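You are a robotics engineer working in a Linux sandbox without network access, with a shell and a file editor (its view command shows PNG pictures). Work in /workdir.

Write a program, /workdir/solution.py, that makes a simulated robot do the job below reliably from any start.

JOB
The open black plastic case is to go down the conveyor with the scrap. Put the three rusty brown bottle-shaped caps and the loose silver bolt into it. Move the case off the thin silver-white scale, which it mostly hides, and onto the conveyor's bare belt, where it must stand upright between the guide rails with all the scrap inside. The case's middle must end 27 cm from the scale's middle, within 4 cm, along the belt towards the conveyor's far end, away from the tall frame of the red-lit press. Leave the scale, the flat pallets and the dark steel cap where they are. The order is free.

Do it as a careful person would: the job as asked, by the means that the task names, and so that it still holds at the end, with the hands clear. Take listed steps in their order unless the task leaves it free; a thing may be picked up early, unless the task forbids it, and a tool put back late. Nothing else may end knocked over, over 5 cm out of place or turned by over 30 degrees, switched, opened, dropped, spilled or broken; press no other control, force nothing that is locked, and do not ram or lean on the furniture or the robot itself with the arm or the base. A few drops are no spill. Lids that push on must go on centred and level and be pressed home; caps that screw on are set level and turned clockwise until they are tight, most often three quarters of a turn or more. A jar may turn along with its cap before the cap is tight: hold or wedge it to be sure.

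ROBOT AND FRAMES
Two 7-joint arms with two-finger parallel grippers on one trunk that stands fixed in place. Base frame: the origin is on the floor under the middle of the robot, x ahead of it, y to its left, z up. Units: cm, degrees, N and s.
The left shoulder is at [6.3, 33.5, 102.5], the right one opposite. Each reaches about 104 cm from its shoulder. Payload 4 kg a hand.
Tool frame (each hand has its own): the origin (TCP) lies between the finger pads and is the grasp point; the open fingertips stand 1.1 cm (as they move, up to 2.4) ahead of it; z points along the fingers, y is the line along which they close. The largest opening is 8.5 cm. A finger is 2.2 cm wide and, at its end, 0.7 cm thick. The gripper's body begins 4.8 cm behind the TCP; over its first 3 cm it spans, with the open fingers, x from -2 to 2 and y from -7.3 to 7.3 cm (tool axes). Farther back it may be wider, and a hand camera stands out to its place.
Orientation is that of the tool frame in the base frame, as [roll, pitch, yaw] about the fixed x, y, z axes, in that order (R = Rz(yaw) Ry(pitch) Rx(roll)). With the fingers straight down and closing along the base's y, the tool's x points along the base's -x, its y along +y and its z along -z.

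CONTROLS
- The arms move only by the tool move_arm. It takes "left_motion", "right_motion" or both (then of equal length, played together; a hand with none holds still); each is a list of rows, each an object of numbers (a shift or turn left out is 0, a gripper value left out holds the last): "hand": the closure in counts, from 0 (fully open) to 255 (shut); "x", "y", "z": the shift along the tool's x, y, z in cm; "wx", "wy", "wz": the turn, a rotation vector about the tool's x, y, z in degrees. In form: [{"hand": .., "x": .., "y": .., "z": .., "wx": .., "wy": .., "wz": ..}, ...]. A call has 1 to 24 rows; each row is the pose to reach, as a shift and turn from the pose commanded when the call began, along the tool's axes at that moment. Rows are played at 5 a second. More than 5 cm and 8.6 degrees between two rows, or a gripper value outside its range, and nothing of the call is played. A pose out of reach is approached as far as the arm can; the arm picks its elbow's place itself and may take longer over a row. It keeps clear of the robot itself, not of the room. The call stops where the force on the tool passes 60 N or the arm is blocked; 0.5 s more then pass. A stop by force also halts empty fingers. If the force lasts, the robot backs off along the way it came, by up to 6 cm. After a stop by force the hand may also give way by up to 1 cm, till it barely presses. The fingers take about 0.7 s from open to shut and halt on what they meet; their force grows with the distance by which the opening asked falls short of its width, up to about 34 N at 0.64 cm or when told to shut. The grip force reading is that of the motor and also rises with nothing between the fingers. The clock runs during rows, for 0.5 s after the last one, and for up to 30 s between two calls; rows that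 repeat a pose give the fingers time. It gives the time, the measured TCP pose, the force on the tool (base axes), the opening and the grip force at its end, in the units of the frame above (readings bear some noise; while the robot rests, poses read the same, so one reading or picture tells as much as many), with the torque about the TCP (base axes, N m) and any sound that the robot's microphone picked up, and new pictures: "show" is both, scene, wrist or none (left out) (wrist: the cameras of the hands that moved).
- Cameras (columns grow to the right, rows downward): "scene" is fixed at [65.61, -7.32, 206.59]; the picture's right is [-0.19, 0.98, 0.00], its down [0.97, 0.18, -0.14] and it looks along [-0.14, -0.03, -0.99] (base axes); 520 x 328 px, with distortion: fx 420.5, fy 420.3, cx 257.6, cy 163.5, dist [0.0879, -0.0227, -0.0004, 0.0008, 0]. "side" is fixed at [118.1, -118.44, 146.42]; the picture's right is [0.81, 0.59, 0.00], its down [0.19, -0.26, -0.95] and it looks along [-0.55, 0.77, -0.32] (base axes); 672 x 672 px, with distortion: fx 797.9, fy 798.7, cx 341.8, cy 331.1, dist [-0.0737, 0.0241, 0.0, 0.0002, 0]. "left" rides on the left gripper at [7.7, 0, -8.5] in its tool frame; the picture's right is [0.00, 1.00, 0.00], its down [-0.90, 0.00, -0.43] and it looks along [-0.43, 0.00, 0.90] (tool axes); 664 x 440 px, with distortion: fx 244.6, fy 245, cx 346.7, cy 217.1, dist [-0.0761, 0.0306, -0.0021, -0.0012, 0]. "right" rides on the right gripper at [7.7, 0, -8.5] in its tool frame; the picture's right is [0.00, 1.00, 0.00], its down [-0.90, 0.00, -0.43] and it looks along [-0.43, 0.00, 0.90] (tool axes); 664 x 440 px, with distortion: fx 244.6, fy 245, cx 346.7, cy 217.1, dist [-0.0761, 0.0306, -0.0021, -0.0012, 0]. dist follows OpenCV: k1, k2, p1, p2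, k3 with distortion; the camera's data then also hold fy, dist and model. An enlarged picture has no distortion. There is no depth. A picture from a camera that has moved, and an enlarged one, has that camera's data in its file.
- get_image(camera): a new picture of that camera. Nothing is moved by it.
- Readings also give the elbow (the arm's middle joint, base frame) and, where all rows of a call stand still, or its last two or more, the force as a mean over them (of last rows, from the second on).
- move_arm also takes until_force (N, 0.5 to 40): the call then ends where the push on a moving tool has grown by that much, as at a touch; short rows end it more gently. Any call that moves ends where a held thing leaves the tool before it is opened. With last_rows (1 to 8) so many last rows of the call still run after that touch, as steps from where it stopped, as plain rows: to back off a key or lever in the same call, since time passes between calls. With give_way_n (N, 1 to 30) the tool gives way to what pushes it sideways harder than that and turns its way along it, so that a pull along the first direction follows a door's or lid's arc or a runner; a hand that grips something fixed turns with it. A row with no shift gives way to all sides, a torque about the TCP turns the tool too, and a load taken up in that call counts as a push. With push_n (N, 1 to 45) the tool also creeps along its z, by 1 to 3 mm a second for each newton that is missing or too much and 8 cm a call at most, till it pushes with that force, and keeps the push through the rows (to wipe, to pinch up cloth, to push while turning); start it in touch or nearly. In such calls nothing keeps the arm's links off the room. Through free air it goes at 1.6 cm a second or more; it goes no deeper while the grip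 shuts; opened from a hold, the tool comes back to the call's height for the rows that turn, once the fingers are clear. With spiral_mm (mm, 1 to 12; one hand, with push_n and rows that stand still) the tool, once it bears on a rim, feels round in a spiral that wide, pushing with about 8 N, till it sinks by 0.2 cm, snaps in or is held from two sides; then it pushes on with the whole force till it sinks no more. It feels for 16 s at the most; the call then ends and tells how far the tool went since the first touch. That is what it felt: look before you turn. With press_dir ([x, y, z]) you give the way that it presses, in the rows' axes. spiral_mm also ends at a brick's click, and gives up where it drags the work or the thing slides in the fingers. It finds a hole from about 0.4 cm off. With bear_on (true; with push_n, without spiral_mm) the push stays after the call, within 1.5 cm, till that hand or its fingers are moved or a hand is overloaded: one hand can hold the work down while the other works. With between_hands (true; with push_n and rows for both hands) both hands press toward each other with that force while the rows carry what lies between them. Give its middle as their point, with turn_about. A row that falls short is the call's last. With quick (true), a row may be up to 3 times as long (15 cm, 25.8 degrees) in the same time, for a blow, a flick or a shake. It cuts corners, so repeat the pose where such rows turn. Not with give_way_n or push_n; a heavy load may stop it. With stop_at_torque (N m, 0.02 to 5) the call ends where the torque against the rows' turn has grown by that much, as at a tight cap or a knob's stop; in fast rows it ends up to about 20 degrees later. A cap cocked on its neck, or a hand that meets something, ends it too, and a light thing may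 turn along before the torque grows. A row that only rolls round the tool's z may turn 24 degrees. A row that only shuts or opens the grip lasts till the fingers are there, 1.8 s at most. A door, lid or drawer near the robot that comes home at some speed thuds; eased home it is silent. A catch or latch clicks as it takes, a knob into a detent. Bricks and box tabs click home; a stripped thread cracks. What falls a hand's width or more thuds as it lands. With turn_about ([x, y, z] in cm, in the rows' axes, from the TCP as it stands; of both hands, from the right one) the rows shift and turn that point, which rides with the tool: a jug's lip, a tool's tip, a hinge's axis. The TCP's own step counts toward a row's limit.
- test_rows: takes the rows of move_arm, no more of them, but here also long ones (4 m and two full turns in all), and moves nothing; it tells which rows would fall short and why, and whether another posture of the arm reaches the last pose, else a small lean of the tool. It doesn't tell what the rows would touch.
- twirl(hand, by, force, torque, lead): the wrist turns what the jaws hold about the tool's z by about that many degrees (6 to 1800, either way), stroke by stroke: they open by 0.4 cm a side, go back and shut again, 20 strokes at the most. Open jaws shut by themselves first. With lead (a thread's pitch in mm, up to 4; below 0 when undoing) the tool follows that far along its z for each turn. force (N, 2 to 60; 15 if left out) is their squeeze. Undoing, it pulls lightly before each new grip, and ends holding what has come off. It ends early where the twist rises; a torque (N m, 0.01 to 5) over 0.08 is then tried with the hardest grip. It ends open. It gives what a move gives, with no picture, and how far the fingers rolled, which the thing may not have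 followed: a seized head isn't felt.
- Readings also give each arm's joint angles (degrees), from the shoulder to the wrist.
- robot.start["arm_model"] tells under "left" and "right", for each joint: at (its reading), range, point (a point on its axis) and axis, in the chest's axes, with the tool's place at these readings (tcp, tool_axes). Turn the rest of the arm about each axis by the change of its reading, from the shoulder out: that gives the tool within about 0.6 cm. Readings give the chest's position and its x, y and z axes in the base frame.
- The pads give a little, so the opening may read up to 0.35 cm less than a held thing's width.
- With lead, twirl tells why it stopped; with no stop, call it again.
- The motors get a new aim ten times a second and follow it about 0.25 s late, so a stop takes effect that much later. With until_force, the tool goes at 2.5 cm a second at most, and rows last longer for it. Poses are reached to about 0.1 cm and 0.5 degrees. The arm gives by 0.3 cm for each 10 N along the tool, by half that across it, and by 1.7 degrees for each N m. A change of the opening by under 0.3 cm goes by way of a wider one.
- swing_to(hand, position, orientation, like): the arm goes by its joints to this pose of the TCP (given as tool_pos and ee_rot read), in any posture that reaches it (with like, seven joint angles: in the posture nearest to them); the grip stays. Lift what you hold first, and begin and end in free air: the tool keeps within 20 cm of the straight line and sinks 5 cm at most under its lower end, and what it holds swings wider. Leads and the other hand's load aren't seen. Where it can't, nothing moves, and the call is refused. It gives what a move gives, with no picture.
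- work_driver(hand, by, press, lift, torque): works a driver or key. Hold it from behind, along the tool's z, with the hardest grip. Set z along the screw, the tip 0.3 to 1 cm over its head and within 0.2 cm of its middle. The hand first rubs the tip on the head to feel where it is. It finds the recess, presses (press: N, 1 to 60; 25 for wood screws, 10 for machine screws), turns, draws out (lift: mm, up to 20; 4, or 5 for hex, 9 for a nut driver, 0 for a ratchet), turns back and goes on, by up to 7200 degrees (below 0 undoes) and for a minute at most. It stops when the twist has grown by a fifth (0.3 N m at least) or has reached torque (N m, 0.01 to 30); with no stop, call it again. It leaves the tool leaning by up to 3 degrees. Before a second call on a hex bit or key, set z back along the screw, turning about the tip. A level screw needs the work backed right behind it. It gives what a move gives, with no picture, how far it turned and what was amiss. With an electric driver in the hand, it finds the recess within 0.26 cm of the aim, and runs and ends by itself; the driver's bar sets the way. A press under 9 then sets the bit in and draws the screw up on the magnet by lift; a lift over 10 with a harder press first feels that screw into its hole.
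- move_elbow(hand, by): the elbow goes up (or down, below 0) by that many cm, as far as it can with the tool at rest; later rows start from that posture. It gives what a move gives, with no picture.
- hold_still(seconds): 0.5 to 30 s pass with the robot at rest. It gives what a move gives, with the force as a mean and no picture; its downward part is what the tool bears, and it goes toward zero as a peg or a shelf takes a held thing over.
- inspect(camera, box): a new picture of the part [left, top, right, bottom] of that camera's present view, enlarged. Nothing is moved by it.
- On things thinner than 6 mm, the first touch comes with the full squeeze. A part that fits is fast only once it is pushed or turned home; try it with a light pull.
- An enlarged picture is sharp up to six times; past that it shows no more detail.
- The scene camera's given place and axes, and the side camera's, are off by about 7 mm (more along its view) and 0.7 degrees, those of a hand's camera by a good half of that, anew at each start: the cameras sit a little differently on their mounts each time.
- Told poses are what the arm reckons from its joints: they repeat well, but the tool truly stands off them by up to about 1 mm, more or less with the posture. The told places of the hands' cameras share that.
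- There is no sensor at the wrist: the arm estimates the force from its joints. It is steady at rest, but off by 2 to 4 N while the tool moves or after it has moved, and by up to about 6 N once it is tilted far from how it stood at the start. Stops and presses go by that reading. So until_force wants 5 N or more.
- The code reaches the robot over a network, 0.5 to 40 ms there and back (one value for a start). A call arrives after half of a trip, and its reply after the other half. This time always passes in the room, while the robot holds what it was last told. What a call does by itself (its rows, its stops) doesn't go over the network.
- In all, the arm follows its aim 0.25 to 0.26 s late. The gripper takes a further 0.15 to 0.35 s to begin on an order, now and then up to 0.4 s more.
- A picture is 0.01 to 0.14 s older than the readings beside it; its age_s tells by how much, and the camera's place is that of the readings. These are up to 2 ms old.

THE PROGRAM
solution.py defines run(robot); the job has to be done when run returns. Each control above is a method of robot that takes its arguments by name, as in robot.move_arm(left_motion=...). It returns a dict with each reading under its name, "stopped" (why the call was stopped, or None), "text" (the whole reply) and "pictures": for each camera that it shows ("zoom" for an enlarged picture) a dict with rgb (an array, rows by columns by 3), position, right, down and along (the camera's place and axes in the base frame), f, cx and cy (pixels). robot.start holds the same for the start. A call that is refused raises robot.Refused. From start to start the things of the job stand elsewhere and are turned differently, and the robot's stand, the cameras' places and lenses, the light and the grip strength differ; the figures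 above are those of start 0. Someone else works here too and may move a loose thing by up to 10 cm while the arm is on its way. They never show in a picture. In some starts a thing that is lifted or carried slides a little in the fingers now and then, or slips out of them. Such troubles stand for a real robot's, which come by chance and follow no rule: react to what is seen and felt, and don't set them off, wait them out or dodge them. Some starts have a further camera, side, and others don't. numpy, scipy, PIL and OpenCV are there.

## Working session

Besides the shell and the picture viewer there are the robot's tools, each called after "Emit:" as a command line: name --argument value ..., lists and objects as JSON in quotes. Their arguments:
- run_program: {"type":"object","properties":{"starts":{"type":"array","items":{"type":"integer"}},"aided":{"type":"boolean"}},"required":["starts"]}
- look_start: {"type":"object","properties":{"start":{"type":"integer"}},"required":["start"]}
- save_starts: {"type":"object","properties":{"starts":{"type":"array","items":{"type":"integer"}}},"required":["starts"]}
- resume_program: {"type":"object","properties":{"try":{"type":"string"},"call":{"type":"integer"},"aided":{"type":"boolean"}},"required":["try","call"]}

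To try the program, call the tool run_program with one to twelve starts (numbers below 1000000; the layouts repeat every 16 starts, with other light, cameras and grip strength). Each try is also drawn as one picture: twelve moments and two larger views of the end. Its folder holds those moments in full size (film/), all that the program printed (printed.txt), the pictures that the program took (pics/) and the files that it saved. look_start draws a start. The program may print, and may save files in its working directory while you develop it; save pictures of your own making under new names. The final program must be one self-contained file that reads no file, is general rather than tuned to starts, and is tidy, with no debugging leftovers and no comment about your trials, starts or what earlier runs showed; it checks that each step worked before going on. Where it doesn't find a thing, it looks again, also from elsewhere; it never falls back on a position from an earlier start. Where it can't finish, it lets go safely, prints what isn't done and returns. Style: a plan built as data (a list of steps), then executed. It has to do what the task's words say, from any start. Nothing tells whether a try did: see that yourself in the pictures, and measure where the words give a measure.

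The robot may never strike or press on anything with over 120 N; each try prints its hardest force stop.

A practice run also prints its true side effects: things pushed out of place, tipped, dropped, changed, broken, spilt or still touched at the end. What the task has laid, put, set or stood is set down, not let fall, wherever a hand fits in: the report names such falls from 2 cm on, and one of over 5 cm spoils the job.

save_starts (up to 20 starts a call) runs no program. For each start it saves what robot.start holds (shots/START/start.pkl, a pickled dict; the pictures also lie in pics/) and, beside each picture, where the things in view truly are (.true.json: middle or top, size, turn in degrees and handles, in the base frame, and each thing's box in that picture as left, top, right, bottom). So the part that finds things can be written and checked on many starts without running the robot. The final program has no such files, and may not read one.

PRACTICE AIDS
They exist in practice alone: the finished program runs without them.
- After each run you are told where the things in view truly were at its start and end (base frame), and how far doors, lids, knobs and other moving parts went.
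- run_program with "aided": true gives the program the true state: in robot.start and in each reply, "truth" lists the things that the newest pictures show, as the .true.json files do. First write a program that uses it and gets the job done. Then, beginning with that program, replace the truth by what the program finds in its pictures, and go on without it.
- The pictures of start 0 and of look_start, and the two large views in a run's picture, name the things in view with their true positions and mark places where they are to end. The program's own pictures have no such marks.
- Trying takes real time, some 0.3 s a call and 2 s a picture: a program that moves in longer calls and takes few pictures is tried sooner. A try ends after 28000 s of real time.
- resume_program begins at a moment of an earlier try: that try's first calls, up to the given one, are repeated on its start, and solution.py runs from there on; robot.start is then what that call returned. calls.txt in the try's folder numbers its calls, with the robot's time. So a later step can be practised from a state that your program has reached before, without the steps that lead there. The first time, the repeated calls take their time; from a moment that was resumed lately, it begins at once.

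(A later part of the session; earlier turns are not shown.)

```bash
cd /workdir && cat src/p1_head.py src/p2*.py src/p3*.py
```

```text
"""Puts the scrap into the open case and moves the case off the scale, along the conveyor.

The scene camera finds the conveyor and the case roughly; the hand cameras, calibrated on their own
finger pads, measure everything closely. From that model a plan is built as a list of steps and then
executed. Each step looks before it acts and checks its result; after a surprise the robot looks
over the belt again and plans anew. Lengths are in cm, angles in degrees.
"""

import copy
from dataclasses import dataclass, field, replace
from itertools import islice

import cv2
import numpy as np
from scipy import ndimage
from scipy.optimize import least_squares
from scipy.spatial.transform import Rotation

# The conveyor's frame has x across the belt and y along it, towards the far end.
BELT_Z, BELT_HALF = 83.5, 13.0
RAIL_X, RAIL_UP, RAIL_RADIUS = 15.0, 6.7, 0.6
CASE_HALF, CASE_HEIGHT, WALL = np.array([10.25, 10.95]), 13.5, 0.4
SCALE_HALF, SCALE_HEIGHT = np.array([8.5, 11.0]), 1.8
PALLET_HALF, PALLET_HEIGHT, PIN_RADIUS, PIN_HEIGHT = np.array([10.0, 6.0]), 2.0, 1.4, 5.5
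CAP_RADIUS, CAP_BODY, CAP_HEIGHT = 1.82, 5.0, 7.8
CAP_PROFILE = ((0.0, CAP_RADIUS), (CAP_BODY, CAP_RADIUS), (5.9, 1.4), (CAP_HEIGHT, 0.72))
BOLT_HALF, BOLT_RADIUS, BOLT_HEAD = 2.9, 0.5, 0.87
CAP_COUNT = 3
GOAL_DISTANCE = 27.0

OPEN, WALL_OPENING, LET_GO = 8.5, 4.0, 1.2
HOVER, CASE_LIFT, WALL_BITE = 6.5, 3.8, 2.7
FREE_HEIGHT = BELT_Z + SCALE_HEIGHT + CASE_HEIGHT + 5  # the TCP of an empty hand that passes over everything
ROUNDS = 12
HAND_LENGTH, UPPER_ARM, FOREARM = 31.0, 42.07, 31.4
FINGERS_DOWN = np.diag([1.0, -1.0, -1.0])
UP = np.array([0.0, 0.0, 1.0])
CAMERA_AT = np.array([7.68, 0.0, -8.43])
CAMERA_AXES = np.array([[0, 1, 0], [-0.9027, 0, -0.4303], [-0.4303, 0, 0.9027]]).T


class Setback(Exception):
    """A step didn't go as planned."""


# ---------------------------------------------------------------- geometry

def wrap(degrees, period=360.0):
    return (degrees + period / 2) % period - period / 2


def heading(vector):
    return np.degrees(np.arctan2(vector[..., 1], vector[..., 0]))


def length(vectors):
    return np.linalg.norm(vectors, axis=-1)


def grid(*ranges):
    """All combinations of the given values, one in each row."""
    return np.stack(np.meshgrid(*ranges, indexing="ij"), -1).reshape(-1, len(ranges)).astype(float)


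def span(half, step):
    """Values from -half to half."""
    return np.linspace(-half, half, 2 * int(round(half / step)) + 1)


class Place:
    """A frame: a point in the base frame, a heading, and a tilt about its own y and x, mostly none."""

    def __init__(self, at, yaw=0.0, tilt=(0.0, 0.0)):
        self.at, self.yaw, self.tilt = np.array(at, float), float(yaw), np.array(tilt, float)
        self.axes = Rotation.from_euler("ZYX", [yaw, *tilt], degrees=True).as_matrix()

    def out(self, points):
        return np.asarray(points, float) @ self.axes.T + self.at

    def into(self, points):
        return (np.asarray(points, float) - self.at) @ self.axes

    def moved(self, x=0.0, y=0.0, yaw=0.0, z=0.0, about_y=0.0, about_x=0.0):
        return Place(self.out([x, y, z]), self.yaw + yaw, self.tilt + [about_y, about_x])

    def level_at(self, z):
        return Place([*self.at[:2], z], self.yaw)


# ---------------------------------------------------------------- pictures

class View:
    """A picture together with the camera that took it."""

    def __init__(self, picture):
        self.rgb = picture["rgb"]
        self.origin = np.array(picture["position"], float)
        self.axes = np.array([picture["right"], picture["down"], picture["along"]], float).T
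        self.focal = np.array([picture["f"], picture.get("fy", picture["f"])])
        self.centre = np.array([picture["cx"], picture["cy"]])
        self.lens = np.array(picture.get("dist", np.zeros(5)), float)
        self.tone = np.log(cv2.GaussianBlur(self.rgb.astype(np.float32), (0, 0), 0.7) + 12)
        self.grey = self.tone.mean(2)
        self.grey_and_blue = np.dstack([self.grey, 1.5 * cv2.blur(self.tone[..., 2] - self.tone[..., 0], (3, 3))])
        self.clear = np.ones(self.grey.shape, np.float32)

    def corrected(self, error):
        """The same picture with the camera shifted and turned along its own axes."""
        view = copy.copy(self)
        view.origin = self.origin + self.axes @ error[:3]
        view.axes = self.axes @ Rotation.from_rotvec(error[3:], degrees=True).as_matrix()
        return view

    def masked(self, keep):
        view = copy.copy(self)
        view.clear = self.clear * keep
        return view

    def paint(self, image, points, value):
        """Fills the outline of a convex body, given by points, in an image of this view's size."""
        points = points[(points - self.origin) @ self.axes[:, 2] > 0.5]
        if len(points) > 2:
            cv2.fillConvexPoly(image, cv2.convexHull(np.round(self.pixels(points)).astype(np.int32)), float(value))

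    def pixels(self, points):
        local = (np.asarray(points, float) - self.origin) @ self.axes
        depth = np.maximum(local[..., 2], 0.1)
        x, y = np.clip(local[..., 0] / depth, -3, 3), np.clip(local[..., 1] / depth, -3, 3)
        k1, k2, p1, p2, k3 = self.lens
        r2 = x * x + y * y
        gain = 1 + r2 * (k1 + r2 * (k2 + r2 * k3))
        bent = [x * gain + 2 * p1 * x * y + p2 * (r2 + 2 * x * x), y * gain + p1 * (r2 + 2 * y * y) + 2 * p2 * x * y]
        return np.stack(bent, -1) * self.focal + self.centre

    def points(self, pixels, z):
        """Where the rays through these pixels meet the level z."""
        matrix = np.array([[self.focal[0], 0, self.centre[0]], [0, self.focal[1], self.centre[1]], [0, 0, 1]])
        flat = cv2.undistortPoints(np.asarray(pixels, float).reshape(-1, 1, 2), matrix, self.lens)[:, 0]
        rays = np.c_[flat, np.ones(len(flat))] @ self.axes.T
        return self.origin + rays * ((z - self.origin[2]) / np.minimum(rays[:, 2], -0.01))[:, None]


def sample(image, pixels):
    """The image's values at a 2-D array of pixels, zero outside of it."""
    return cv2.remap(image, pixels.astype(np.float32), None, cv2.INTER_LINEAR)


class Outline:
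    """Straight edges of a model, cut into short pieces of a few points each.

    An edge is (start, end, side, signed); if signed, the side points to where the picture is brighter.
    """

    def __init__(self, edges, piece):
        points, runs, sides, signed = [], [], [], []
        for start, end, side, known in edges:
            run = np.subtract(end, start)
            count = max(1, int(round(length(run) / piece)))
            shares = (np.arange(count * 5).reshape(count, 5, 1) + 0.5) / (count * 5)
            points += list(start + shares * run)
            runs += [run / length(run)] * count
            sides += [side] * count
            signed += [known] * count
        self.points, self.signed = np.array(points), np.array(signed)
        self.runs, self.sides = np.array(runs)[:, None], np.array(sides, float)[:, None]

    def drawn(self, view, place):
        """The pixels of the points, and the normals of the edges there."""
        pixels = view.pixels(place.out(self.points))
        run = view.pixels(place.out(self.points + 0.05 * self.runs)) - pixels
        side = view.pixels(place.out(self.points + 0.05 * self.sides)) - pixels
        normals = run[..., ::-1] * [1, -1] / (length(run)[..., None] + 1e-9)
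        return pixels, normals * np.sign((normals * side).sum(-1, keepdims=True))

    def contrast(self, view, pixels, normals, gap):
        """For each row of pixels, the step in colour across each piece and the share of it that is in sight."""
        ahead, behind = (pixels + side * normals.reshape(1, -1, 2) for side in (gap, -gap))
        seen = (sample(view.clear, ahead) > 0.99) & (sample(view.clear, behind) > 0.99)
        steps = (sample(view.grey_and_blue, ahead) - sample(view.grey_and_blue, behind)) * seen[..., None]
        steps = steps.reshape(len(pixels), -1, 5, 2).mean(2)
        return np.where(self.signed, steps[..., 0], length(steps)), seen.reshape(len(pixels), -1, 5).mean(2)

    def evidence(self, view, place, shifts, gap=1.5, full=0.15):
        """For each shift of the model in its own axes, how plainly each piece shows, and its share in sight."""
        pixels = view.pixels(place.out(self.points.reshape(1, -1, 3) + np.asarray(shifts)[:, None]))
        steps, seen = self.contrast(view, pixels, self.drawn(view, place)[1], gap)
        return np.tanh(steps / full), seen

    def scores(self, *where, **how):
        return self.evidence(*where, **how)[0].mean(1)

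    def clarity(self, view, place):
        """How plainly the weaker half of the edges in sight shows; a chance match of some edges gets little."""
        evidence, seen = self.evidence(view, place, np.zeros((1, 3)), gap=2)
        evidence = np.sort(evidence[seen > 0.9])
        return evidence[:len(evidence) // 2].sum() / max(len(evidence) // 2, seen.size / 4)

    def fit(self, setting, spread, reaches=(4, 2.5, 1.5)):
        """The parameters that lay the edges on those in the pictures.

        setting(parameters) gives a (view, place) for each picture; spread is the parameters' likely size.
        """
        spread = np.array(spread, float)
        best = np.zeros(len(spread))
        for reach in reaches:
            offsets, marks = span(reach, 0.125), []
            for view, place in setting(best):
                pixels, normals = self.drawn(view, place)
                across = (pixels + offsets[:, None, None, None] * normals).reshape(len(offsets), -1, 2)
                steps = self.contrast(view, across, normals, 0.7)[0]
                found = offsets[steps.argmax(0)]
                weights = np.clip(steps.max(0) / 0.08 - 0.2, 0, 1) * (abs(found) < reach)
                marks.append((pixels + found[:, None, None] * normals, normals, weights))

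            def misses(parameters):
                rows = [((view.pixels(place.out(self.points)) - aims) * normals).sum(2).mean(1) * weights / 0.5
                        for (view, place), (aims, normals, weights) in zip(setting(parameters), marks)]
                return np.concatenate(rows + [parameters / spread])

            best = least_squares(misses, best, loss="cauchy", f_scale=1.5, x_scale=spread, xtol=1e-3).x
        return best


# ---------------------------------------------------------------- the model of the room and the hand

def box_points(half, low, high):
    """Points along the level edges of an upright box."""
    steps = span(1, 0.5)
    return np.r_[grid(steps, [-1, 1], [low, high]), grid([-1, 1], steps, [low, high])] * [*half, 1]


def round_points(profile):
    """Points on an upright turned body, from its (height, radius) pairs."""
    angles = np.radians(np.arange(0, 360, 15))
    return np.array([(r * np.cos(a), r * np.sin(a), z) for z, r in profile for a in angles])


def prism_distance(sideways, z, low, high):
    """The distance from an upright body, given that from its outline."""
    upward = np.maximum(z - high, low - z)
    return np.hypot(np.maximum(sideways, 0), np.maximum(upward, 0)) + np.minimum(np.maximum(sideways, upward), 0)


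def outline_distance(local, half):
    """The distance from a rectangle, negative inside it."""
    return prism_distance(abs(local[..., 0]) - half[0], local[..., 1], -half[1], half[1])


CAP_STANDING = round_points(CAP_PROFILE)
CAP_LYING = CAP_STANDING[:, [2, 0, 1]] + [-CAP_HEIGHT / 2, 0, CAP_RADIUS]
HANDLE = box_points((5.2, 1.2), 10.4, 12.4) - [0, CASE_HALF[1] + 0.9, 0]
BALL = np.array([p / length(p) for p in grid(*[(-1, 0, 1)] * 3) if p.any()])


@dataclass(eq=False)
class Part:
    """A cap or the bolt. Its place is on the support under its middle; a lying part points along x."""
    kind: str
    place: Place
    standing: bool = False

    @property
    def at(self):
        return self.place.at

    @property
    def middle(self):
        return self.at + UP * (CAP_HEIGHT / 2 if self.standing else BOLT_HEAD if self.kind == "bolt" else CAP_RADIUS)

    def near(self, other):
        """Whether a grip that was chosen for the other sighting of this part still suits it."""
        aligned = self.standing or abs(wrap(self.place.yaw - other.place.yaw, 180 if self.kind == "bolt" else 360)) < 13
        return self.standing == other.standing and aligned and length(self.at - other.at) < 0.7

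    def followed(self, other, pose):
        """A tool pose that was chosen for the other sighting, moved along to this one."""
        return pose + np.r_[self.at - other.at, 0 if self.standing else wrap(self.place.yaw - other.place.yaw, 180), 0, 0]

    def balls(self):
        """Centres and radii of balls that fill the part."""
        if self.kind == "bolt":
            return self.place.out(grid(span(2.3, 1.15), [0], [BOLT_HEAD])), np.array([0.87, 0.55, 0.55, 0.55, 0.87])
        along, radii = np.array([1.82, 3.1, 4.4, 7.1]), np.array([CAP_RADIUS] * 3 + [0.75])
        local = grid([0], [0], along) if self.standing else grid(along - CAP_HEIGHT / 2, [0], [CAP_RADIUS])
        return self.place.out(local), radii

    def distance(self, points):
        x, y, z = np.moveaxis(self.place.into(points), -1, 0)
        if self.kind == "bolt":
            return prism_distance(np.hypot(y, z - BOLT_HEAD) - BOLT_HEAD, x, -BOLT_HALF, BOLT_HALF)
        out, along = (np.hypot(x, y), z) if self.standing else (np.hypot(y, z - CAP_RADIUS), x + CAP_HEIGHT / 2)
        return np.minimum(prism_distance(out - CAP_RADIUS, along, 0, CAP_BODY + 0.6),
                          prism_distance(out - 0.8, along, 0, CAP_HEIGHT))


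@dataclass
class World:
    """What is known of the belt: loose is the scrap outside the case, stowed the scrap in it."""
    belt: Place
    case: Place
    scale: Place = None
    pallets: list = field(default_factory=list)
    loose: list = field(default_factory=list)
    stowed: list = field(default_factory=list)
    others: list = field(default_factory=list)
    missed_grips: list = field(default_factory=list)

    def slabs(self):
        scale = [(self.scale, SCALE_HALF, SCALE_HEIGHT)] if self.scale else []
        return scale + [(pallet, PALLET_HALF, PALLET_HEIGHT) for pallet in self.pallets]

    def in_case(self, point):
        return outline_distance(self.case.into(point), CASE_HALF) < 0

    def support(self, point):
        """The height of the surface under a point."""
        if self.in_case(point):
            return self.case.at[2] + WALL
        return BELT_Z + max([0] + [top for place, half, top in self.slabs() if outline_distance(place.into(point), half) < 0])

    def without(self, part):
        return replace(self, loose=[p for p in self.loose if p is not part], stowed=[p for p in self.stowed if p is not part])

    def with_case_at(self, case):
        """The same world with the case and its contents elsewhere."""
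        stowed = [replace(p, place=Place(case.out(self.case.into(p.at)), p.place.yaw + case.yaw - self.case.yaw))
                  for p in self.stowed]
        return replace(self, case=case, stowed=stowed)

    def case_distance(self, points):
        local = self.case.into(points)
        walls = abs(outline_distance(local, CASE_HALF) + WALL / 2) - WALL / 2
        handle = outline_distance(local + [0, CASE_HALF[1] + 0.9, 0], (5, 0.9))
        return np.minimum(prism_distance(walls, local[..., 2], 0, CASE_HEIGHT), prism_distance(handle, local[..., 2], 10.4, 12.4))

    def rail_distance(self, points):
        x, _, z = np.moveaxis(self.belt.into(points), -1, 0)
        return np.hypot(abs(x) - RAIL_X, z - RAIL_UP) - RAIL_RADIUS

    def distance(self, points, above=BELT_Z, case=True):
        """The distance from everything that rises over the given height."""
        gaps = [self.rail_distance(points)] + ([self.case_distance(points)] if case else [])
        corners = points.reshape(-1, 3)[:, :2].min(0), points.reshape(-1, 3)[:, :2].max(0)

        def near(place, reach):
            return length(np.clip(place.at[:2], *corners) - place.at[:2]) < reach

        for place, half, top in self.slabs():
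            if near(place, 20):
                local = place.into(points)
                if BELT_Z + top > above + 0.5:
                    gaps.append(prism_distance(outline_distance(local, half), local[..., 2], 0, top))
                if place is not self.scale:
                    gaps.append(prism_distance(length(local[..., :2]) - PIN_RADIUS, local[..., 2], 0, PIN_HEIGHT))
        gaps += [part.distance(points) for part in self.loose + self.stowed + self.others if near(part.place, 12)]
        return np.min(gaps, 0)


def fingertip(opening):
    """How far the fingertips stand ahead of the TCP."""
    return np.sqrt(5.7 ** 2 - (opening / 2 - 0.55) ** 2) - 3.27


def hand_balls(opening):
    """Centres in the tool frame and radii of balls that fill the hand and wrist."""
    y, tip = opening / 2, fingertip(opening)
    knuckle, elbow = np.array([y + 2.35, tip - 4.9]), np.array([5.25 + 0.1 * opening, -6.2 - 0.3 * opening])
    quarter = [(0.73, y + 0.37, tip - 0.37, 0.4), (0.9, y + 0.95, tip - 4.5, 0.9), (1.05, y / 2 + 1.1, tip / 2 - 6.1, 0.9)]
    quarter += [(0.45, y + 0.68, tip - back, 0.7) for back in (1.2, 2.2, 3.2)]
    quarter += [(0.6, *(knuckle + share * (elbow - knuckle)), 0.95) for share in (0, 0.33, 0.67, 1)]
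    quarter += [(2.7, 1.1, -11, 1.05), (1.1, 2.7, -11, 1.05)]
    half = [(sx * x, *rest) for x, *rest in quarter for sx in (-1, 1)]
    half += [(0, 0.8, -6.8, 2.05), (0, 2.3, -8.4, 2.05), (-4.5, 0.9, -8.9, 1.15), (-4.5, 0.9, -10.9, 1.15), (6.3, 3, -14.9, 1.6)]
    balls = [(x, sy * y, z, r) for x, y, z, r in half for sy in (-1, 1)]
    balls += [(8.2, 0, -9.8, 1.95), (5.3, 0, -11.6, 1), (6.3, 0, -14.9, 1.6), (0, 0, -31, 5)]
    balls = np.array(balls + [(0, 0, z, 3.9) for z in (-13.2, -16, -19.5, -23, -26.5)])
    return balls[:, :3], balls[:, 3]


def surfaces(view, world):
    """For each pixel the height of the plain surface that the model shows there, or zero."""
    levels, belt = np.zeros(view.grey.shape, np.float32), world.belt
    stretches = [belt.moved(y=belt.into(view.origin)[1] + y) for y in span(96, 12)]
    for stretch in stretches:
        view.paint(levels, stretch.out(box_points((BELT_HALF - 0.3, 6), 0, 0)), BELT_Z)
    for place, half, top in world.slabs():
        view.paint(levels, place.out(box_points(half + 0.4, 0, top)), 0)
        view.paint(levels, place.out(box_points(half - 0.7, top, top)), BELT_Z + top)
    if world.scale:
        display = world.scale.moved(y=SCALE_HALF[1] - 2)
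        view.paint(levels, display.out(box_points((SCALE_HALF[0], 2.4), SCALE_HEIGHT, SCALE_HEIGHT)), 0)
    for pallet in world.pallets:
        view.paint(levels, pallet.out(round_points([(z, PIN_RADIUS + 0.7) for z in (PALLET_HEIGHT, PIN_HEIGHT)])), 0)
    for other in world.others:
        view.paint(levels, other.place.out(CAP_STANDING * [1.4, 1.4, 1.05]), 0)
    for stretch in stretches:
        for x in (-RAIL_X, RAIL_X):
            view.paint(levels, stretch.moved(x).out(box_points((0.85, 6), RAIL_UP - 0.5, RAIL_UP + 0.5)), 0)
    case, mouth, floor = world.case, np.zeros_like(levels), np.zeros_like(levels)
    view.paint(levels, case.out(box_points(CASE_HALF + 0.3, 0, CASE_HEIGHT)), 0)
    view.paint(levels, case.out(HANDLE), 0)
    view.paint(mouth, case.out(box_points(CASE_HALF - WALL - 0.3, CASE_HEIGHT, CASE_HEIGHT)), 1)
    view.paint(floor, case.out(box_points(CASE_HALF - WALL, WALL, WALL)), 1)
    levels[mouth * floor > 0] = case.at[2] + WALL
    return levels * (view.clear > 0)
```

```bash
cd /workdir && cat src/p4*.py src/p5*.py src/p6*.py
```

```text
# ---------------------------------------------------------------- finding the fixtures

def rectangle(half, z, brighter=0, corner=0.3):
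    """The edges of a level rectangle; brighter is 1 for outside, -1 for inside and 0 for unknown."""
    x, y = half
    side = brighter or 1
    return [edge for s in (-1, 1) for edge in (
        ((s * x, corner - y, z), (s * x, y - corner, z), (s * side, 0, 0), bool(brighter)),
        ((corner - x, s * y, z), (x - corner, s * y, z), (0, s * side, 0), bool(brighter)))]


PADS = Outline([edge for s in (-1, 1) for edge in (
    ((1.1, s * 4.43, -2.5), (1.1, s * 4.43, 0.7), (0, s, 0), True),
    ((1.1, s * 4.99, -2.5), (1.1, s * 4.99, -0.4), (0, -s, 0), True),
    ((-1.1, s * 4.3, -2.4), (-1.1, s * 4.3, 0.6), (-1, 0, 0), True),
    ((-0.8, s * 4.3, 1.12), (0.8, s * 4.3, 1.12), (0, 0, 1), True),
    ((0.75, s * 4.5, -2.65), (0.75, s * 4.7, -2.65), (1, 0, 0), True),
    ((0.75, s * 4.7, -2.65), (0.75, s * 4.9, -2.65), (1, 0, 0), True))], 0.6)
BELT_EDGES = Outline([((s * x, -70, z), (s * x, 70, z), (s * side, 0, 0), True) for s in (-1, 1)
                      for x, z, side in ((BELT_HALF, 0.2, 1), (14.6, 0.3, -1), (15.4, 0.3, 1))], 14)
RIM_EDGES = rectangle(CASE_HALF, CASE_HEIGHT) + rectangle(CASE_HALF - WALL, CASE_HEIGHT, 1)
CASE_RIM = Outline(RIM_EDGES, 3)
CASE_INSIDE = Outline(RIM_EDGES + rectangle(CASE_HALF - WALL, WALL, -1), 3)
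PALLET_TOP = Outline(rectangle(PALLET_HALF, PALLET_HEIGHT), 3)
SCALE_TOP = Outline(rectangle(SCALE_HALF - 0.1, SCALE_HEIGHT - 0.2, corner=2), 3)
SCALE_END = Outline([((-7, SCALE_HALF[1] - 0.1, 1.4), (7, SCALE_HALF[1] - 0.1, 1.4), (0, -1, 0), True)]
                    + [((s * 7.3, 10.8, 1.5), (s * 8.4, 9.6, 1.5), (0, -1, 0), True) for s in (-1, 1)], 1.5)


def mount_error(pictures):
    """How a hand's camera sits off its given place, from its pictures of the open finger pads."""
    views, tool = [View(picture) for picture in pictures], Place([0, 0, 0])
    for view in views:
        view.origin, view.axes = CAMERA_AT, CAMERA_AXES
    shifts = grid(*[span(1.5, 0.15)] * 3)
    scores = sum(PADS.scores(view, tool, shifts, gap=3, full=0.4) for view in views)
    rough = np.r_[-shifts[scores.argmax()] @ CAMERA_AXES, 0, 0, 0]
    return rough + PADS.fit(lambda change: [(view.corrected(rough + change), tool) for view in views], [0.5] * 3 + [0.3] * 3)


def peaks(outline, views, near, across, along, turns, step, apart=1.0):
    """Yields the places around near where the outline shows in the views, with their scores, the best first."""
    shifts = grid(span(across, step), span(along, step), [0])
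    scores = np.array([np.mean([outline.scores(view, near.moved(yaw=yaw), Place([0, 0, 0], yaw).into(shifts))
                                for view in views], 0) for yaw in turns])
    while np.isfinite(scores.max()):
        turn, shift = np.unravel_index(scores.argmax(), scores.shape)
        yield near.moved(*shifts[shift, :2], turns[turn]), scores.max()
        scores[:, length(shifts - shifts[shift]) < apart] = -np.inf


def refined(outline, views, rough):
    """The place close to the rough one that lays the outline on the pictures' edges, and its clarity."""
    near = next(peaks(outline, views, rough, 0.6, 0.6, span(1.5, 0.75), 0.15))[0]
    place = near.moved(*outline.fit(lambda change: [(view, near.moved(*change)) for view in views], [1, 1, 3], (3, 2)))
    return place, max(outline.clarity(view, place) for view in views)


def locate(outline, views, near, across, along, turns=(0,), step=0.25, tries=3):
    """The place around near where the outline shows best in the views, and its clarity there."""
    roughs = islice(peaks(outline, views, near, across, along, turns, step), tries)
    return max((refined(outline, views, rough) for rough, _ in roughs), key=lambda entry: entry[1])


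def warmth(view):
    """From -1 to 1, how much redder each pixel is than the picture's middle colour: the belt is brownish."""
    redness = view.tone[..., 0] - view.tone[..., 1:].mean(2)
    return np.tanh((cv2.blur(redness, (3, 3)) - np.median(redness) - 0.045) / 0.03)


def find_belt(view):
    """The conveyor's frame from the scene picture, with x pointing away from the robot."""
    shifts, surface = grid(np.arange(30, 105, 0.5), [0], [0]), grid(span(11, 5.5), span(70, 7), [0])
    warm, best = warmth(view), (-np.inf, None)
    for yaw in np.arange(-120.0, 121.0):
        place = Place([0, 0, BELT_Z], yaw)
        scores = (BELT_EDGES.scores(view, place, shifts, full=0.3)
                  + sample(warm, view.pixels(place.out(surface + shifts[:, None]))).mean(1))
        if scores.max() > best[0]:
            best = scores.max(), place.moved(shifts[scores.argmax(), 0])
    return refit_belt([view], best[1], 2.0)


def refit_belt(views, belt, across):
    near, score = next(peaks(BELT_EDGES, views, belt, across, 0, span(1.5, 0.3), 0.2))
    x, yaw = BELT_EDGES.fit(lambda change: [(view, near.moved(change[0], 0, change[1])) for view in views], [1, 3], (3, 2))
    return near.moved(x, 0, yaw), score


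def spot_case(view, belt):
    """The case's rough place in the scene picture: the dark patch on the belt with a square rim."""
    place = belt.moved(z=SCALE_HEIGHT)
    shifts = grid(span(5, 0.5), span(80, 0.5), [0])
    mouth = view.pixels(place.out(grid(span(9, 3), span(10, 1), [CASE_HEIGHT]) + shifts[:, None]))
    dark = np.tanh((np.median(view.grey) - view.grey - 0.1) / 0.2)
    scores = CASE_RIM.scores(view, place, shifts) + 0.3 * sample(dark - warmth(view), mouth).mean(1)
    return place.moved(*shifts[scores.argmax(), :2]), scores.max()


def fit_case(view, near):
    """The case's place from a view into it, be it on the scale, on the belt or tilted between them, or None."""
    case, clarity = locate(CASE_INSIDE, [view], near, 2.5, 2.5, span(3, 1.5))
    if clarity < 0.6:
        level = [locate(CASE_INSIDE, [view], near.level_at(z), 6, 14, span(21, 3), step=0.33, tries=5)
                 for z in (BELT_Z, BELT_Z + SCALE_HEIGHT)]
        case, clarity = max(level + [(case, clarity)], key=lambda entry: entry[1])
    if clarity < 0.6:
        for tilt in (-9, -7, -5, -2, 2, 5):
            rough = near.level_at(BELT_Z + 0.19 * abs(tilt)).moved(about_x=tilt)
            rough = next(peaks(CASE_INSIDE, [view], rough, 4, 8, span(9, 3), 0.33))[0]
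            place = rough.moved(*CASE_INSIDE.fit(lambda change: [(view, rough.moved(*change))], [1, 1, 3, 1, 3, 3], (7, 5, 3, 2)))
            case, clarity = max((case, clarity), (place, CASE_INSIDE.clarity(view, place) - 0.15), key=lambda entry: entry[1])
    return case if clarity > 0.3 else None


def find_pallets(views, world):
    """The pallets that the views show from above."""
    belt, seen = world.belt, []
    for view in views:
        view = view.masked(surfaces(view, replace(world, pallets=[])) == BELT_Z)
        below = belt.moved(y=belt.into(view.origin)[1])
        for rough, score in islice(peaks(PALLET_TOP, [view], below, 4, 38, (0,), 0.33, apart=6), 6):
            place, clarity = refined(PALLET_TOP, [view], rough)
            if clarity * score > 0.45:
                seen.append((clarity * score - length(place.at - below.at) / 200, place))
    pallets = []
    for _, place in sorted(seen, key=lambda entry: -entry[0]):
        if all(abs(other.into(place.at)[1]) > 2 * PALLET_HALF[1] + 2.5 for other in pallets):
            pallets.append(place)
    return pallets


# ---------------------------------------------------------------- finding the scrap

COMPASS = round_points([(0, 1)])[:, :2]
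CELL = 0.2
RUSTY_SHAPES = ((True, CAP_STANDING), (False, CAP_LYING))
STEEL_SHAPES = ((True, round_points(CAP_PROFILE[:2])),)


def rust(view):
    red, green, blue = np.moveaxis(view.tone, 2, 0)
    return (red - green > 0.2) & (red - blue > 0.27)


def olive(view):
    red, green, blue = np.moveaxis(view.tone - np.median(view.tone - view.grey[..., None], (0, 1)), 2, 0)
    return (green - blue > 0.09) & (green - red > -0.07) & (view.grey < np.log(130))


def blobs(mask):
    """The outlines of a mask's patches."""
    mask = cv2.morphologyEx(mask.astype(np.uint8), cv2.MORPH_OPEN, np.ones((3, 3), np.uint8))
    mask = cv2.morphologyEx(mask, cv2.MORPH_CLOSE, np.ones((3, 3), np.uint8))
    outlines = cv2.findContours(mask, cv2.RETR_EXTERNAL, cv2.CHAIN_APPROX_NONE)[0]
    return [outline[:, 0].astype(float) for outline in outlines if cv2.contourArea(outline) > 25]


def fit_cap(view, world, blob, shown, shapes, levels=None):
    """The standing or lying cap whose silhouette fits the blob best, its misfit in cm and its hidden share."""
    reach = blob @ COMPASS.T
    extent = reach.max(0) + 0.2
    cut = sample(shown, (blob[reach.argmax(0)] + 3 * COMPASS)[None])[0] < 0.5
    centre, fits = (blob.min(0) + blob.max(0)) / 2, []
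    for standing, shape in shapes:
        height = shape[:, 2].max() / 2
        for level in levels or {world.support(view.points(centre, BELT_Z + up + height)[0]) for up in (-1, 1, 3)}:
            flat = view.points(blob, level + height)[:, :2]
            middle, yaw = flat.mean(0), heading(np.linalg.eigh(np.cov(flat.T))[1][:, 1])
            per_pixel = (np.r_[middle, level + height] - view.origin) @ view.axes[:, 2] / view.focal[0]

            def misses(pose):
                drawn = view.pixels(Place([pose[0], pose[1], level], pose[2]).out(shape))
                over = ((drawn @ COMPASS.T).max(0) - extent) * per_pixel
                return np.where(cut & (over > 0), 0.05 * over, over)

            for start in (0,) if standing else (yaw, yaw + 180):
                fit = least_squares(misses, [*middle, start], loss="soft_l1", f_scale=0.1, x_scale=[1, 1, 20], max_nfev=12)
                cap = Part("cap", Place([*fit.x[:2], level], fit.x[2]), standing)
                fits.append((abs(fit.fun).mean() + 0.03 * abs(world.support(cap.at) - level) + 0.02 * (not standing), cap))
    misfit, cap = min(fits, key=lambda entry: entry[0])
    return cap, misfit, cut.mean()


def mouth_of(view, case):
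    """The pixels that look into the case."""
    mouth = np.zeros_like(view.clear)
    view.paint(mouth, case.out(box_points(CASE_HALF, CASE_HEIGHT, CASE_HEIGHT)), 1)
    return mouth > 0


def find_caps(views, world, colour=rust, shapes=RUSTY_SHAPES):
    """The caps on the conveyor outside the case, the most surely seen first."""
    seen = []
    for view in views:
        shown = view.clear.copy()
        view.paint(shown, world.case.out(box_points(CASE_HALF, 0, CASE_HEIGHT)), 0)
        view.paint(shown, world.case.out(HANDLE), 0)
        for blob in blobs(colour(view) & (view.clear > 0) & ~mouth_of(view, world.case)):
            rough = view.points(blob.mean(0), BELT_Z + 4)[0]
            slant = length((rough - view.origin)[:2]) / (view.origin[2] - rough[2])
            if abs(world.belt.into(rough)[0]) < RAIL_X + 3 and slant < 1.3:
                cap, misfit, hidden = fit_cap(view, world, blob, shown, shapes)
                if misfit < 0.35 and hidden < 0.6 and not world.in_case(cap.at):
                    seen.append((misfit + 0.5 * hidden + 0.2 * slant + length(rough - view.origin) / 300, cap, view, blob))
    caps = []
    for _, cap, view, blob in sorted(seen, key=lambda entry: entry[0]):
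        ray = np.concatenate([view.points(blob.mean(0), BELT_Z + up) for up in range(1, 10)])
        if all(length(cap.at - other.at) > 3.3 and other.distance(ray).min() > 0.5 for other in caps):
            caps.append(cap)
    return caps


def find_stowed_caps(view, world):
    """The caps in the case: those that still stand where they were put, and any others."""
    rusty = rust(view) & mouth_of(view, world.case)
    shown, caps = view.clear * mouth_of(view, world.case), []
    for cap in (part for part in world.stowed if part.kind == "cap"):
        shape, drawn = cap.place.out(CAP_STANDING if cap.standing else CAP_LYING), np.zeros_like(shown)
        view.paint(drawn, shape, 1)
        covered = rusty[(drawn * view.clear > 0) & mouth_of(view, world.case)]
        if covered.size < 0.3 * drawn.sum() or covered.mean() > 0.6:
            caps.append(cap)
            view.paint(shown, (shape[:, None] + 0.5 * BALL).reshape(-1, 3), 0)
    for blob in blobs(rusty & (shown > 0)):
        flat = view.points(blob, world.case.at[2] + 3)[:, :2].astype(np.float32)
        if cv2.contourArea(flat) > 5:
            caps.append(fit_cap(view, world, blob, shown, RUSTY_SHAPES, {world.case.at[2] + WALL})[0])
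    return caps[:CAP_COUNT]


def bolt_marks(yaw):
    """Kernels that average over three stretches of a bolt, over both its flanks and beyond both its ends."""
    x, y, _ = Place([0, 0, 0], yaw).into(grid(span(5, CELL), span(5, CELL), [0])).T
    bars = ((-1.95, 0, 0.95, 0.45), (0, 0, 1, 0.45), (1.95, 0, 0.95, 0.45),
            (0, -1.6, 2.9, 0.4), (0, 1.6, 2.9, 0.4), (-3.8, 0, 0.7, 0.5), (3.8, 0, 0.7, 0.5))
    marks = [np.clip((hx - abs(x - cx)) / CELL + 0.5, 0, 1) * np.clip((hy - abs(y - cy)) / CELL + 0.5, 0, 1)
             for cx, cy, hx, hy in bars]
    return [mark / mark.sum() for mark in marks]


BOLT_YAWS = np.arange(0, 180, 4)
BOLT_MARKS = np.array([bolt_marks(yaw) for yaw in BOLT_YAWS], np.float32)


def best_streak(view, levels, level, area, half):
    """The most bolt-like streak on one level within a rectangle, as a score from 0 to 1 and a bolt."""
    xs, ys = span(half[0], CELL), span(half[1], CELL)
    points = area.level_at(level + BOLT_HEAD).out(grid(xs, ys, [0])).reshape(len(xs), -1, 3)
    pixels = view.pixels(points)
    valid = sample((levels == level).astype(np.float32), pixels) > 0.99
    if valid.sum() < 200:
        return 0.0, None
    grey = np.clip((sample(view.grey, pixels) - 2.45) * 80, 0, 255).astype(np.uint8)
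    nearest = tuple(ndimage.distance_transform_edt(~valid, return_distances=False, return_indices=True))
    smooth = cv2.blur(grey * valid.astype(np.float32), (21, 21)) / (cv2.blur(valid.astype(np.float32), (21, 21)) + 1e-6)
    ground = cv2.medianBlur(np.where(valid, grey, smooth[nearest]).astype(np.uint8), 21)
    light = grey.astype(np.float32) - ground
    filled = cv2.morphologyEx(grey, cv2.MORPH_CLOSE, np.ones((11, 11), np.uint8))
    dark = np.minimum(-light, filled - grey) * (filled > 175)
    odd = np.tanh(np.maximum(np.maximum(light, 0.6 * dark) - 2.4, 0) / 20) * valid
    likely = cv2.blur(odd, (5, 5)) > 0.25
    if not likely.any():
        return 0.0, None
    size = len(span(5, CELL))
    patches = np.lib.stride_tricks.sliding_window_view(np.pad(odd, size // 2), (size, size))[likely]
    means = np.tensordot(BOLT_MARKS, patches.reshape(len(patches), -1), (2, 1)).swapaxes(0, 1)
    scores = (means[:3].min(0) + means[:3].mean(0) - means[3:5].sum(0) - means[5:].max(0)) / 2
    yaw, spot = np.unravel_index(scores.argmax(), scores.shape)
    return float(scores.max()), Part("bolt", Place([*points[likely][spot, :2], level], area.yaw + BOLT_YAWS[yaw]))


def bolt_sightings(views, world, area=None, half=(BELT_HALF + 1, 28)):
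    """Bolt-like streaks on the plain surfaces within a rectangle (or else under each camera), the best first."""
    seen = []
    for view in views:
        levels = surfaces(view, world)
        levels[cv2.dilate(rust(view).astype(np.uint8), np.ones((5, 5), np.uint8)) > 0] = 0
        place = area or world.belt.moved(y=world.belt.into(view.origin)[1])
        seen += [best_streak(view, levels, level, place, half) for level in np.unique(levels) if level]
    return sorted((entry for entry in seen if entry[1]), key=lambda entry: -entry[0])


def find_bolt(*where):
    return next((bolt for score, bolt in bolt_sightings(*where) if score > 0.33), None)


def find_stowed_bolt(view, world):
    """The bolt in the case, in a list: as it is seen, or as it was put there if something may be hiding it."""
    bolt = find_bolt([view], world, world.case, CASE_HALF)
    if bolt and world.in_case(bolt.at):
        return [bolt]
    return [part for part in world.stowed if part.kind == "bolt" and len(world.stowed) > 1]


# ---------------------------------------------------------------- the arms
# A pose is (x, y, z, spin, pitch, roll). With no pitch and roll the fingers point down and the camera
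# stands out towards the heading spin; pitch leans the fingers towards the camera's side.

def tool_axes(poses):
    return Rotation.from_euler("ZYX", np.asarray(poses)[..., 3:] * [1, -1, 1], degrees=True).as_matrix() @ FINGERS_DOWN


def as_pose(at, axes):
    return np.concatenate([at, Rotation.from_matrix(axes @ FINGERS_DOWN).as_euler("ZYX", degrees=True) * [1, -1, 1]], -1)


def raised(poses, by):
    return poses + np.array([0, 0, by, 0, 0, 0])


def at_least(pose, z):
    return raised(pose, max(0, z - pose[2]))


def carried(poses, points):
    """Points of the tool frame in the base frame, for one pose or many."""
    return points @ np.swapaxes(tool_axes(poses), -1, -2) + poses[..., None, :3]


class Arm:
    def __init__(self, robot, side):
        self.robot, self.side, self.reading = robot, side, robot.start
        self.outward = 1 if side == "left" else -1
        joints = np.array(robot.start["arm_model"][side]["point"]) + robot.start["chest position"]
        self.shoulder = np.array([*joints[0, :2], joints[1, 2]])
        self.rest = np.array([*(self.shoulder + [49, 16 * self.outward, 13]), 18 * self.outward, 20, 0])
        self.camera_error = np.zeros(6)

    @property
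    def pose(self):
        axes = Rotation.from_euler("xyz", self.reading[self.side + "_ee_rot"], degrees=True).as_matrix()
        return as_pose(np.array(self.reading[self.side + "_tool_pos"], float), axes)

    @property
    def opening(self):
        return float(np.clip(self.reading[self.side + "_grip_width"], 0, OPEN))

    @property
    def holding(self):
        return self.opening > 0.15 and self.reading[self.side + "_grip_force"] > 6

    def strain(self, poses):
        """Roughly in cm, how far poses lie outside what the arm reaches with its elbow up and ahead."""
        axes = tool_axes(poses)
        wrist = poses[..., :3] - HAND_LENGTH * axes[..., 2] - self.shoulder
        reach, level = length(wrist), length(wrist[..., :2])
        rise = np.arctan2(wrist[..., 2], level) + np.arccos(np.clip(
            (UPPER_ARM ** 2 + reach ** 2 - FOREARM ** 2) / (2 * UPPER_ARM * reach), -1, 1))
        elbow = UPPER_ARM * (wrist * [1, 1, 0] * (np.cos(rise) / level)[..., None] + UP * np.sin(rise)[..., None])
        forearm = (wrist - elbow) / length(wrist - elbow)[..., None]
        hinge = np.cross(forearm, axes[..., 2])
        bend = np.degrees(np.arccos(np.clip((forearm * axes[..., 2]).sum(-1), -1, 1)))
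        twist = np.degrees(np.arctan2((hinge * axes[..., 0]).sum(-1), -(hinge * axes[..., 1]).sum(-1)))
        around = wrap(poses[..., 3] - heading(poses[..., :3] - self.shoulder))
        return np.max([reach - (UPPER_ARM + FOREARM - 1.7), FOREARM + 4 - length(wrist - UPPER_ARM * UP),
                       (bend - 112) / 4, (20 - bend) / 4, (np.maximum(abs(twist), abs(around)) - 145) / 6], 0)

    def eased(self, poses):
        """The poses, leaned to or from the shoulder just as far as it takes to reach them."""
        poses, leans = poses.copy(), np.array(sorted(np.arange(-35, 55, 0.5), key=abs))
        for index in np.flatnonzero(self.strain(poses) > 0):
            pose = poses[index]
            hinge = np.cross(pose[:3] - self.shoulder, UP)
            turns = Rotation.from_rotvec(leans[:, None] * hinge / length(hinge), degrees=True).as_matrix()
            options = as_pose(np.tile(pose[:3], (len(leans), 1)), turns @ tool_axes(pose))
            poses[index] = options[np.maximum(self.strain(options), 0).argmin()]
        return poses

    def route(self, corners, step):
        """Poses along the corners, a row apart; the wrist always turns the way that its joint allows."""
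        corners = np.array(corners, float)
        bearing = heading(corners[:, :3] - self.shoulder)
        corners[:, 3] = bearing + wrap(corners[:, 3] - bearing)
        legs = [np.linspace(a, b, 2 + int(8 * max(length(b[:3] - a[:3]) / step, length(b[3:] - a[3:]) / 7)))
                for a, b in zip(corners, corners[1:])]
        poses = [corners[0]]
        for leg in legs:
            leg = np.r_[[poses[-1]], self.eased(leg[1:])]
            leg[:, 3] = np.unwrap(leg[:, 3], period=360)
            moves = np.diff(leg, axis=0)
            effort = np.r_[0, np.cumsum(np.maximum(length(moves[:, :3]) / step, length(moves[:, 3:]) / 6) + 1e-6)]
            marks = np.linspace(0, effort[-1], int(effort[-1]) + 2)[1:]
            poses += list(np.stack([np.interp(marks, effort, column) for column in leg.T], 1))
        return np.array(poses[1:])

    def play(self, rows, **options):
        try:
            self.reading = self.robot.move_arm(**{self.side + "_motion": rows}, **options)
        except self.robot.Refused as refusal:
            raise Setback(f"a move was refused: {refusal}")
        return self.reading["stopped"]

    def follow(self, corners, step, **options):
        """Moves through the corners and gives the reason if the arm was stopped."""
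        poses = self.route([self.pose, *corners], step)
        for chunk in np.array_split(poses, -(-len(poses) // 22)):
            axes = tool_axes(self.pose)
            turns = Rotation.from_matrix(axes.T @ tool_axes(chunk)).as_rotvec(degrees=True)
            rows = np.c_[(chunk[:, :3] - self.pose[:3]) @ axes, turns]
            stopped = self.play([dict(zip(("x", "y", "z", "wx", "wy", "wz"), row)) for row in rows.tolist()], **options)
            if stopped:
                return stopped
            if length(carried(self.pose, 10 * BALL) - carried(chunk[-1], 10 * BALL)).max() > 1.5:
                raise Setback(f"the {self.side} arm fell short of its aim")
        return None

    def move(self, *corners, step=4.0):
        stopped = self.follow(corners, step)
        if stopped:
            raise Setback(stopped)

    def feel(self, pose, force=7.0, step=0.5):
        """Moves slowly until it arrives or meets something twice in one place, and gives the way that was left."""
        left = np.inf
        for _ in range(6):
            if not self.follow([pose], step, until_force=force):
                return 0.0
            before, left = left, length(self.pose[:3] - pose[:3])
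            if left < 0.2 or before - left < 0.3:
                break
        return left

    def grip(self, opening):
        """Sets the opening, or shuts the fingers with 0, and gives the opening that they came to."""
        row = {"hand": int(round(255 * (1 - opening / OPEN)))}
        for _ in range(3):
            before = self.opening
            if abs(before - opening) < 0.2:
                break
            self.play([row, row])
            if abs(self.opening - before) < 0.1 or self.holding and not opening:
                break
        return self.opening

    def unfold(self):
        """Swings to the resting pose, into the posture that all other moves count on."""
        like = [-18, 15, 0, 65, 0, 80, 0]
        angles = Rotation.from_matrix(tool_axes(self.rest)).as_euler("xyz", degrees=True)
        try:
            self.reading = self.robot.swing_to(hand=self.side, position=self.rest[:3].tolist(),
                                               orientation=angles.tolist(), like=like)
        except self.robot.Refused:
            self.move(self.rest)

    def picture(self):
        return self.robot.get_image(camera=self.side)["pictures"][self.side]

    def view(self, held=None):
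        """A new picture, with the hand masked out, and with it any balls (centres, radii) that it holds."""
        view = View(self.picture()).corrected(self.camera_error)
        for centres, radii in [hand_balls(self.opening)] + ([held] if held else []):
            ahead = centres[:, 2] > -7.5
            for centre, radius in zip(carried(self.pose, centres[ahead]), radii[ahead]):
                view.paint(view.clear, centre + (radius + 0.3) * BALL, 0)
        return view
```

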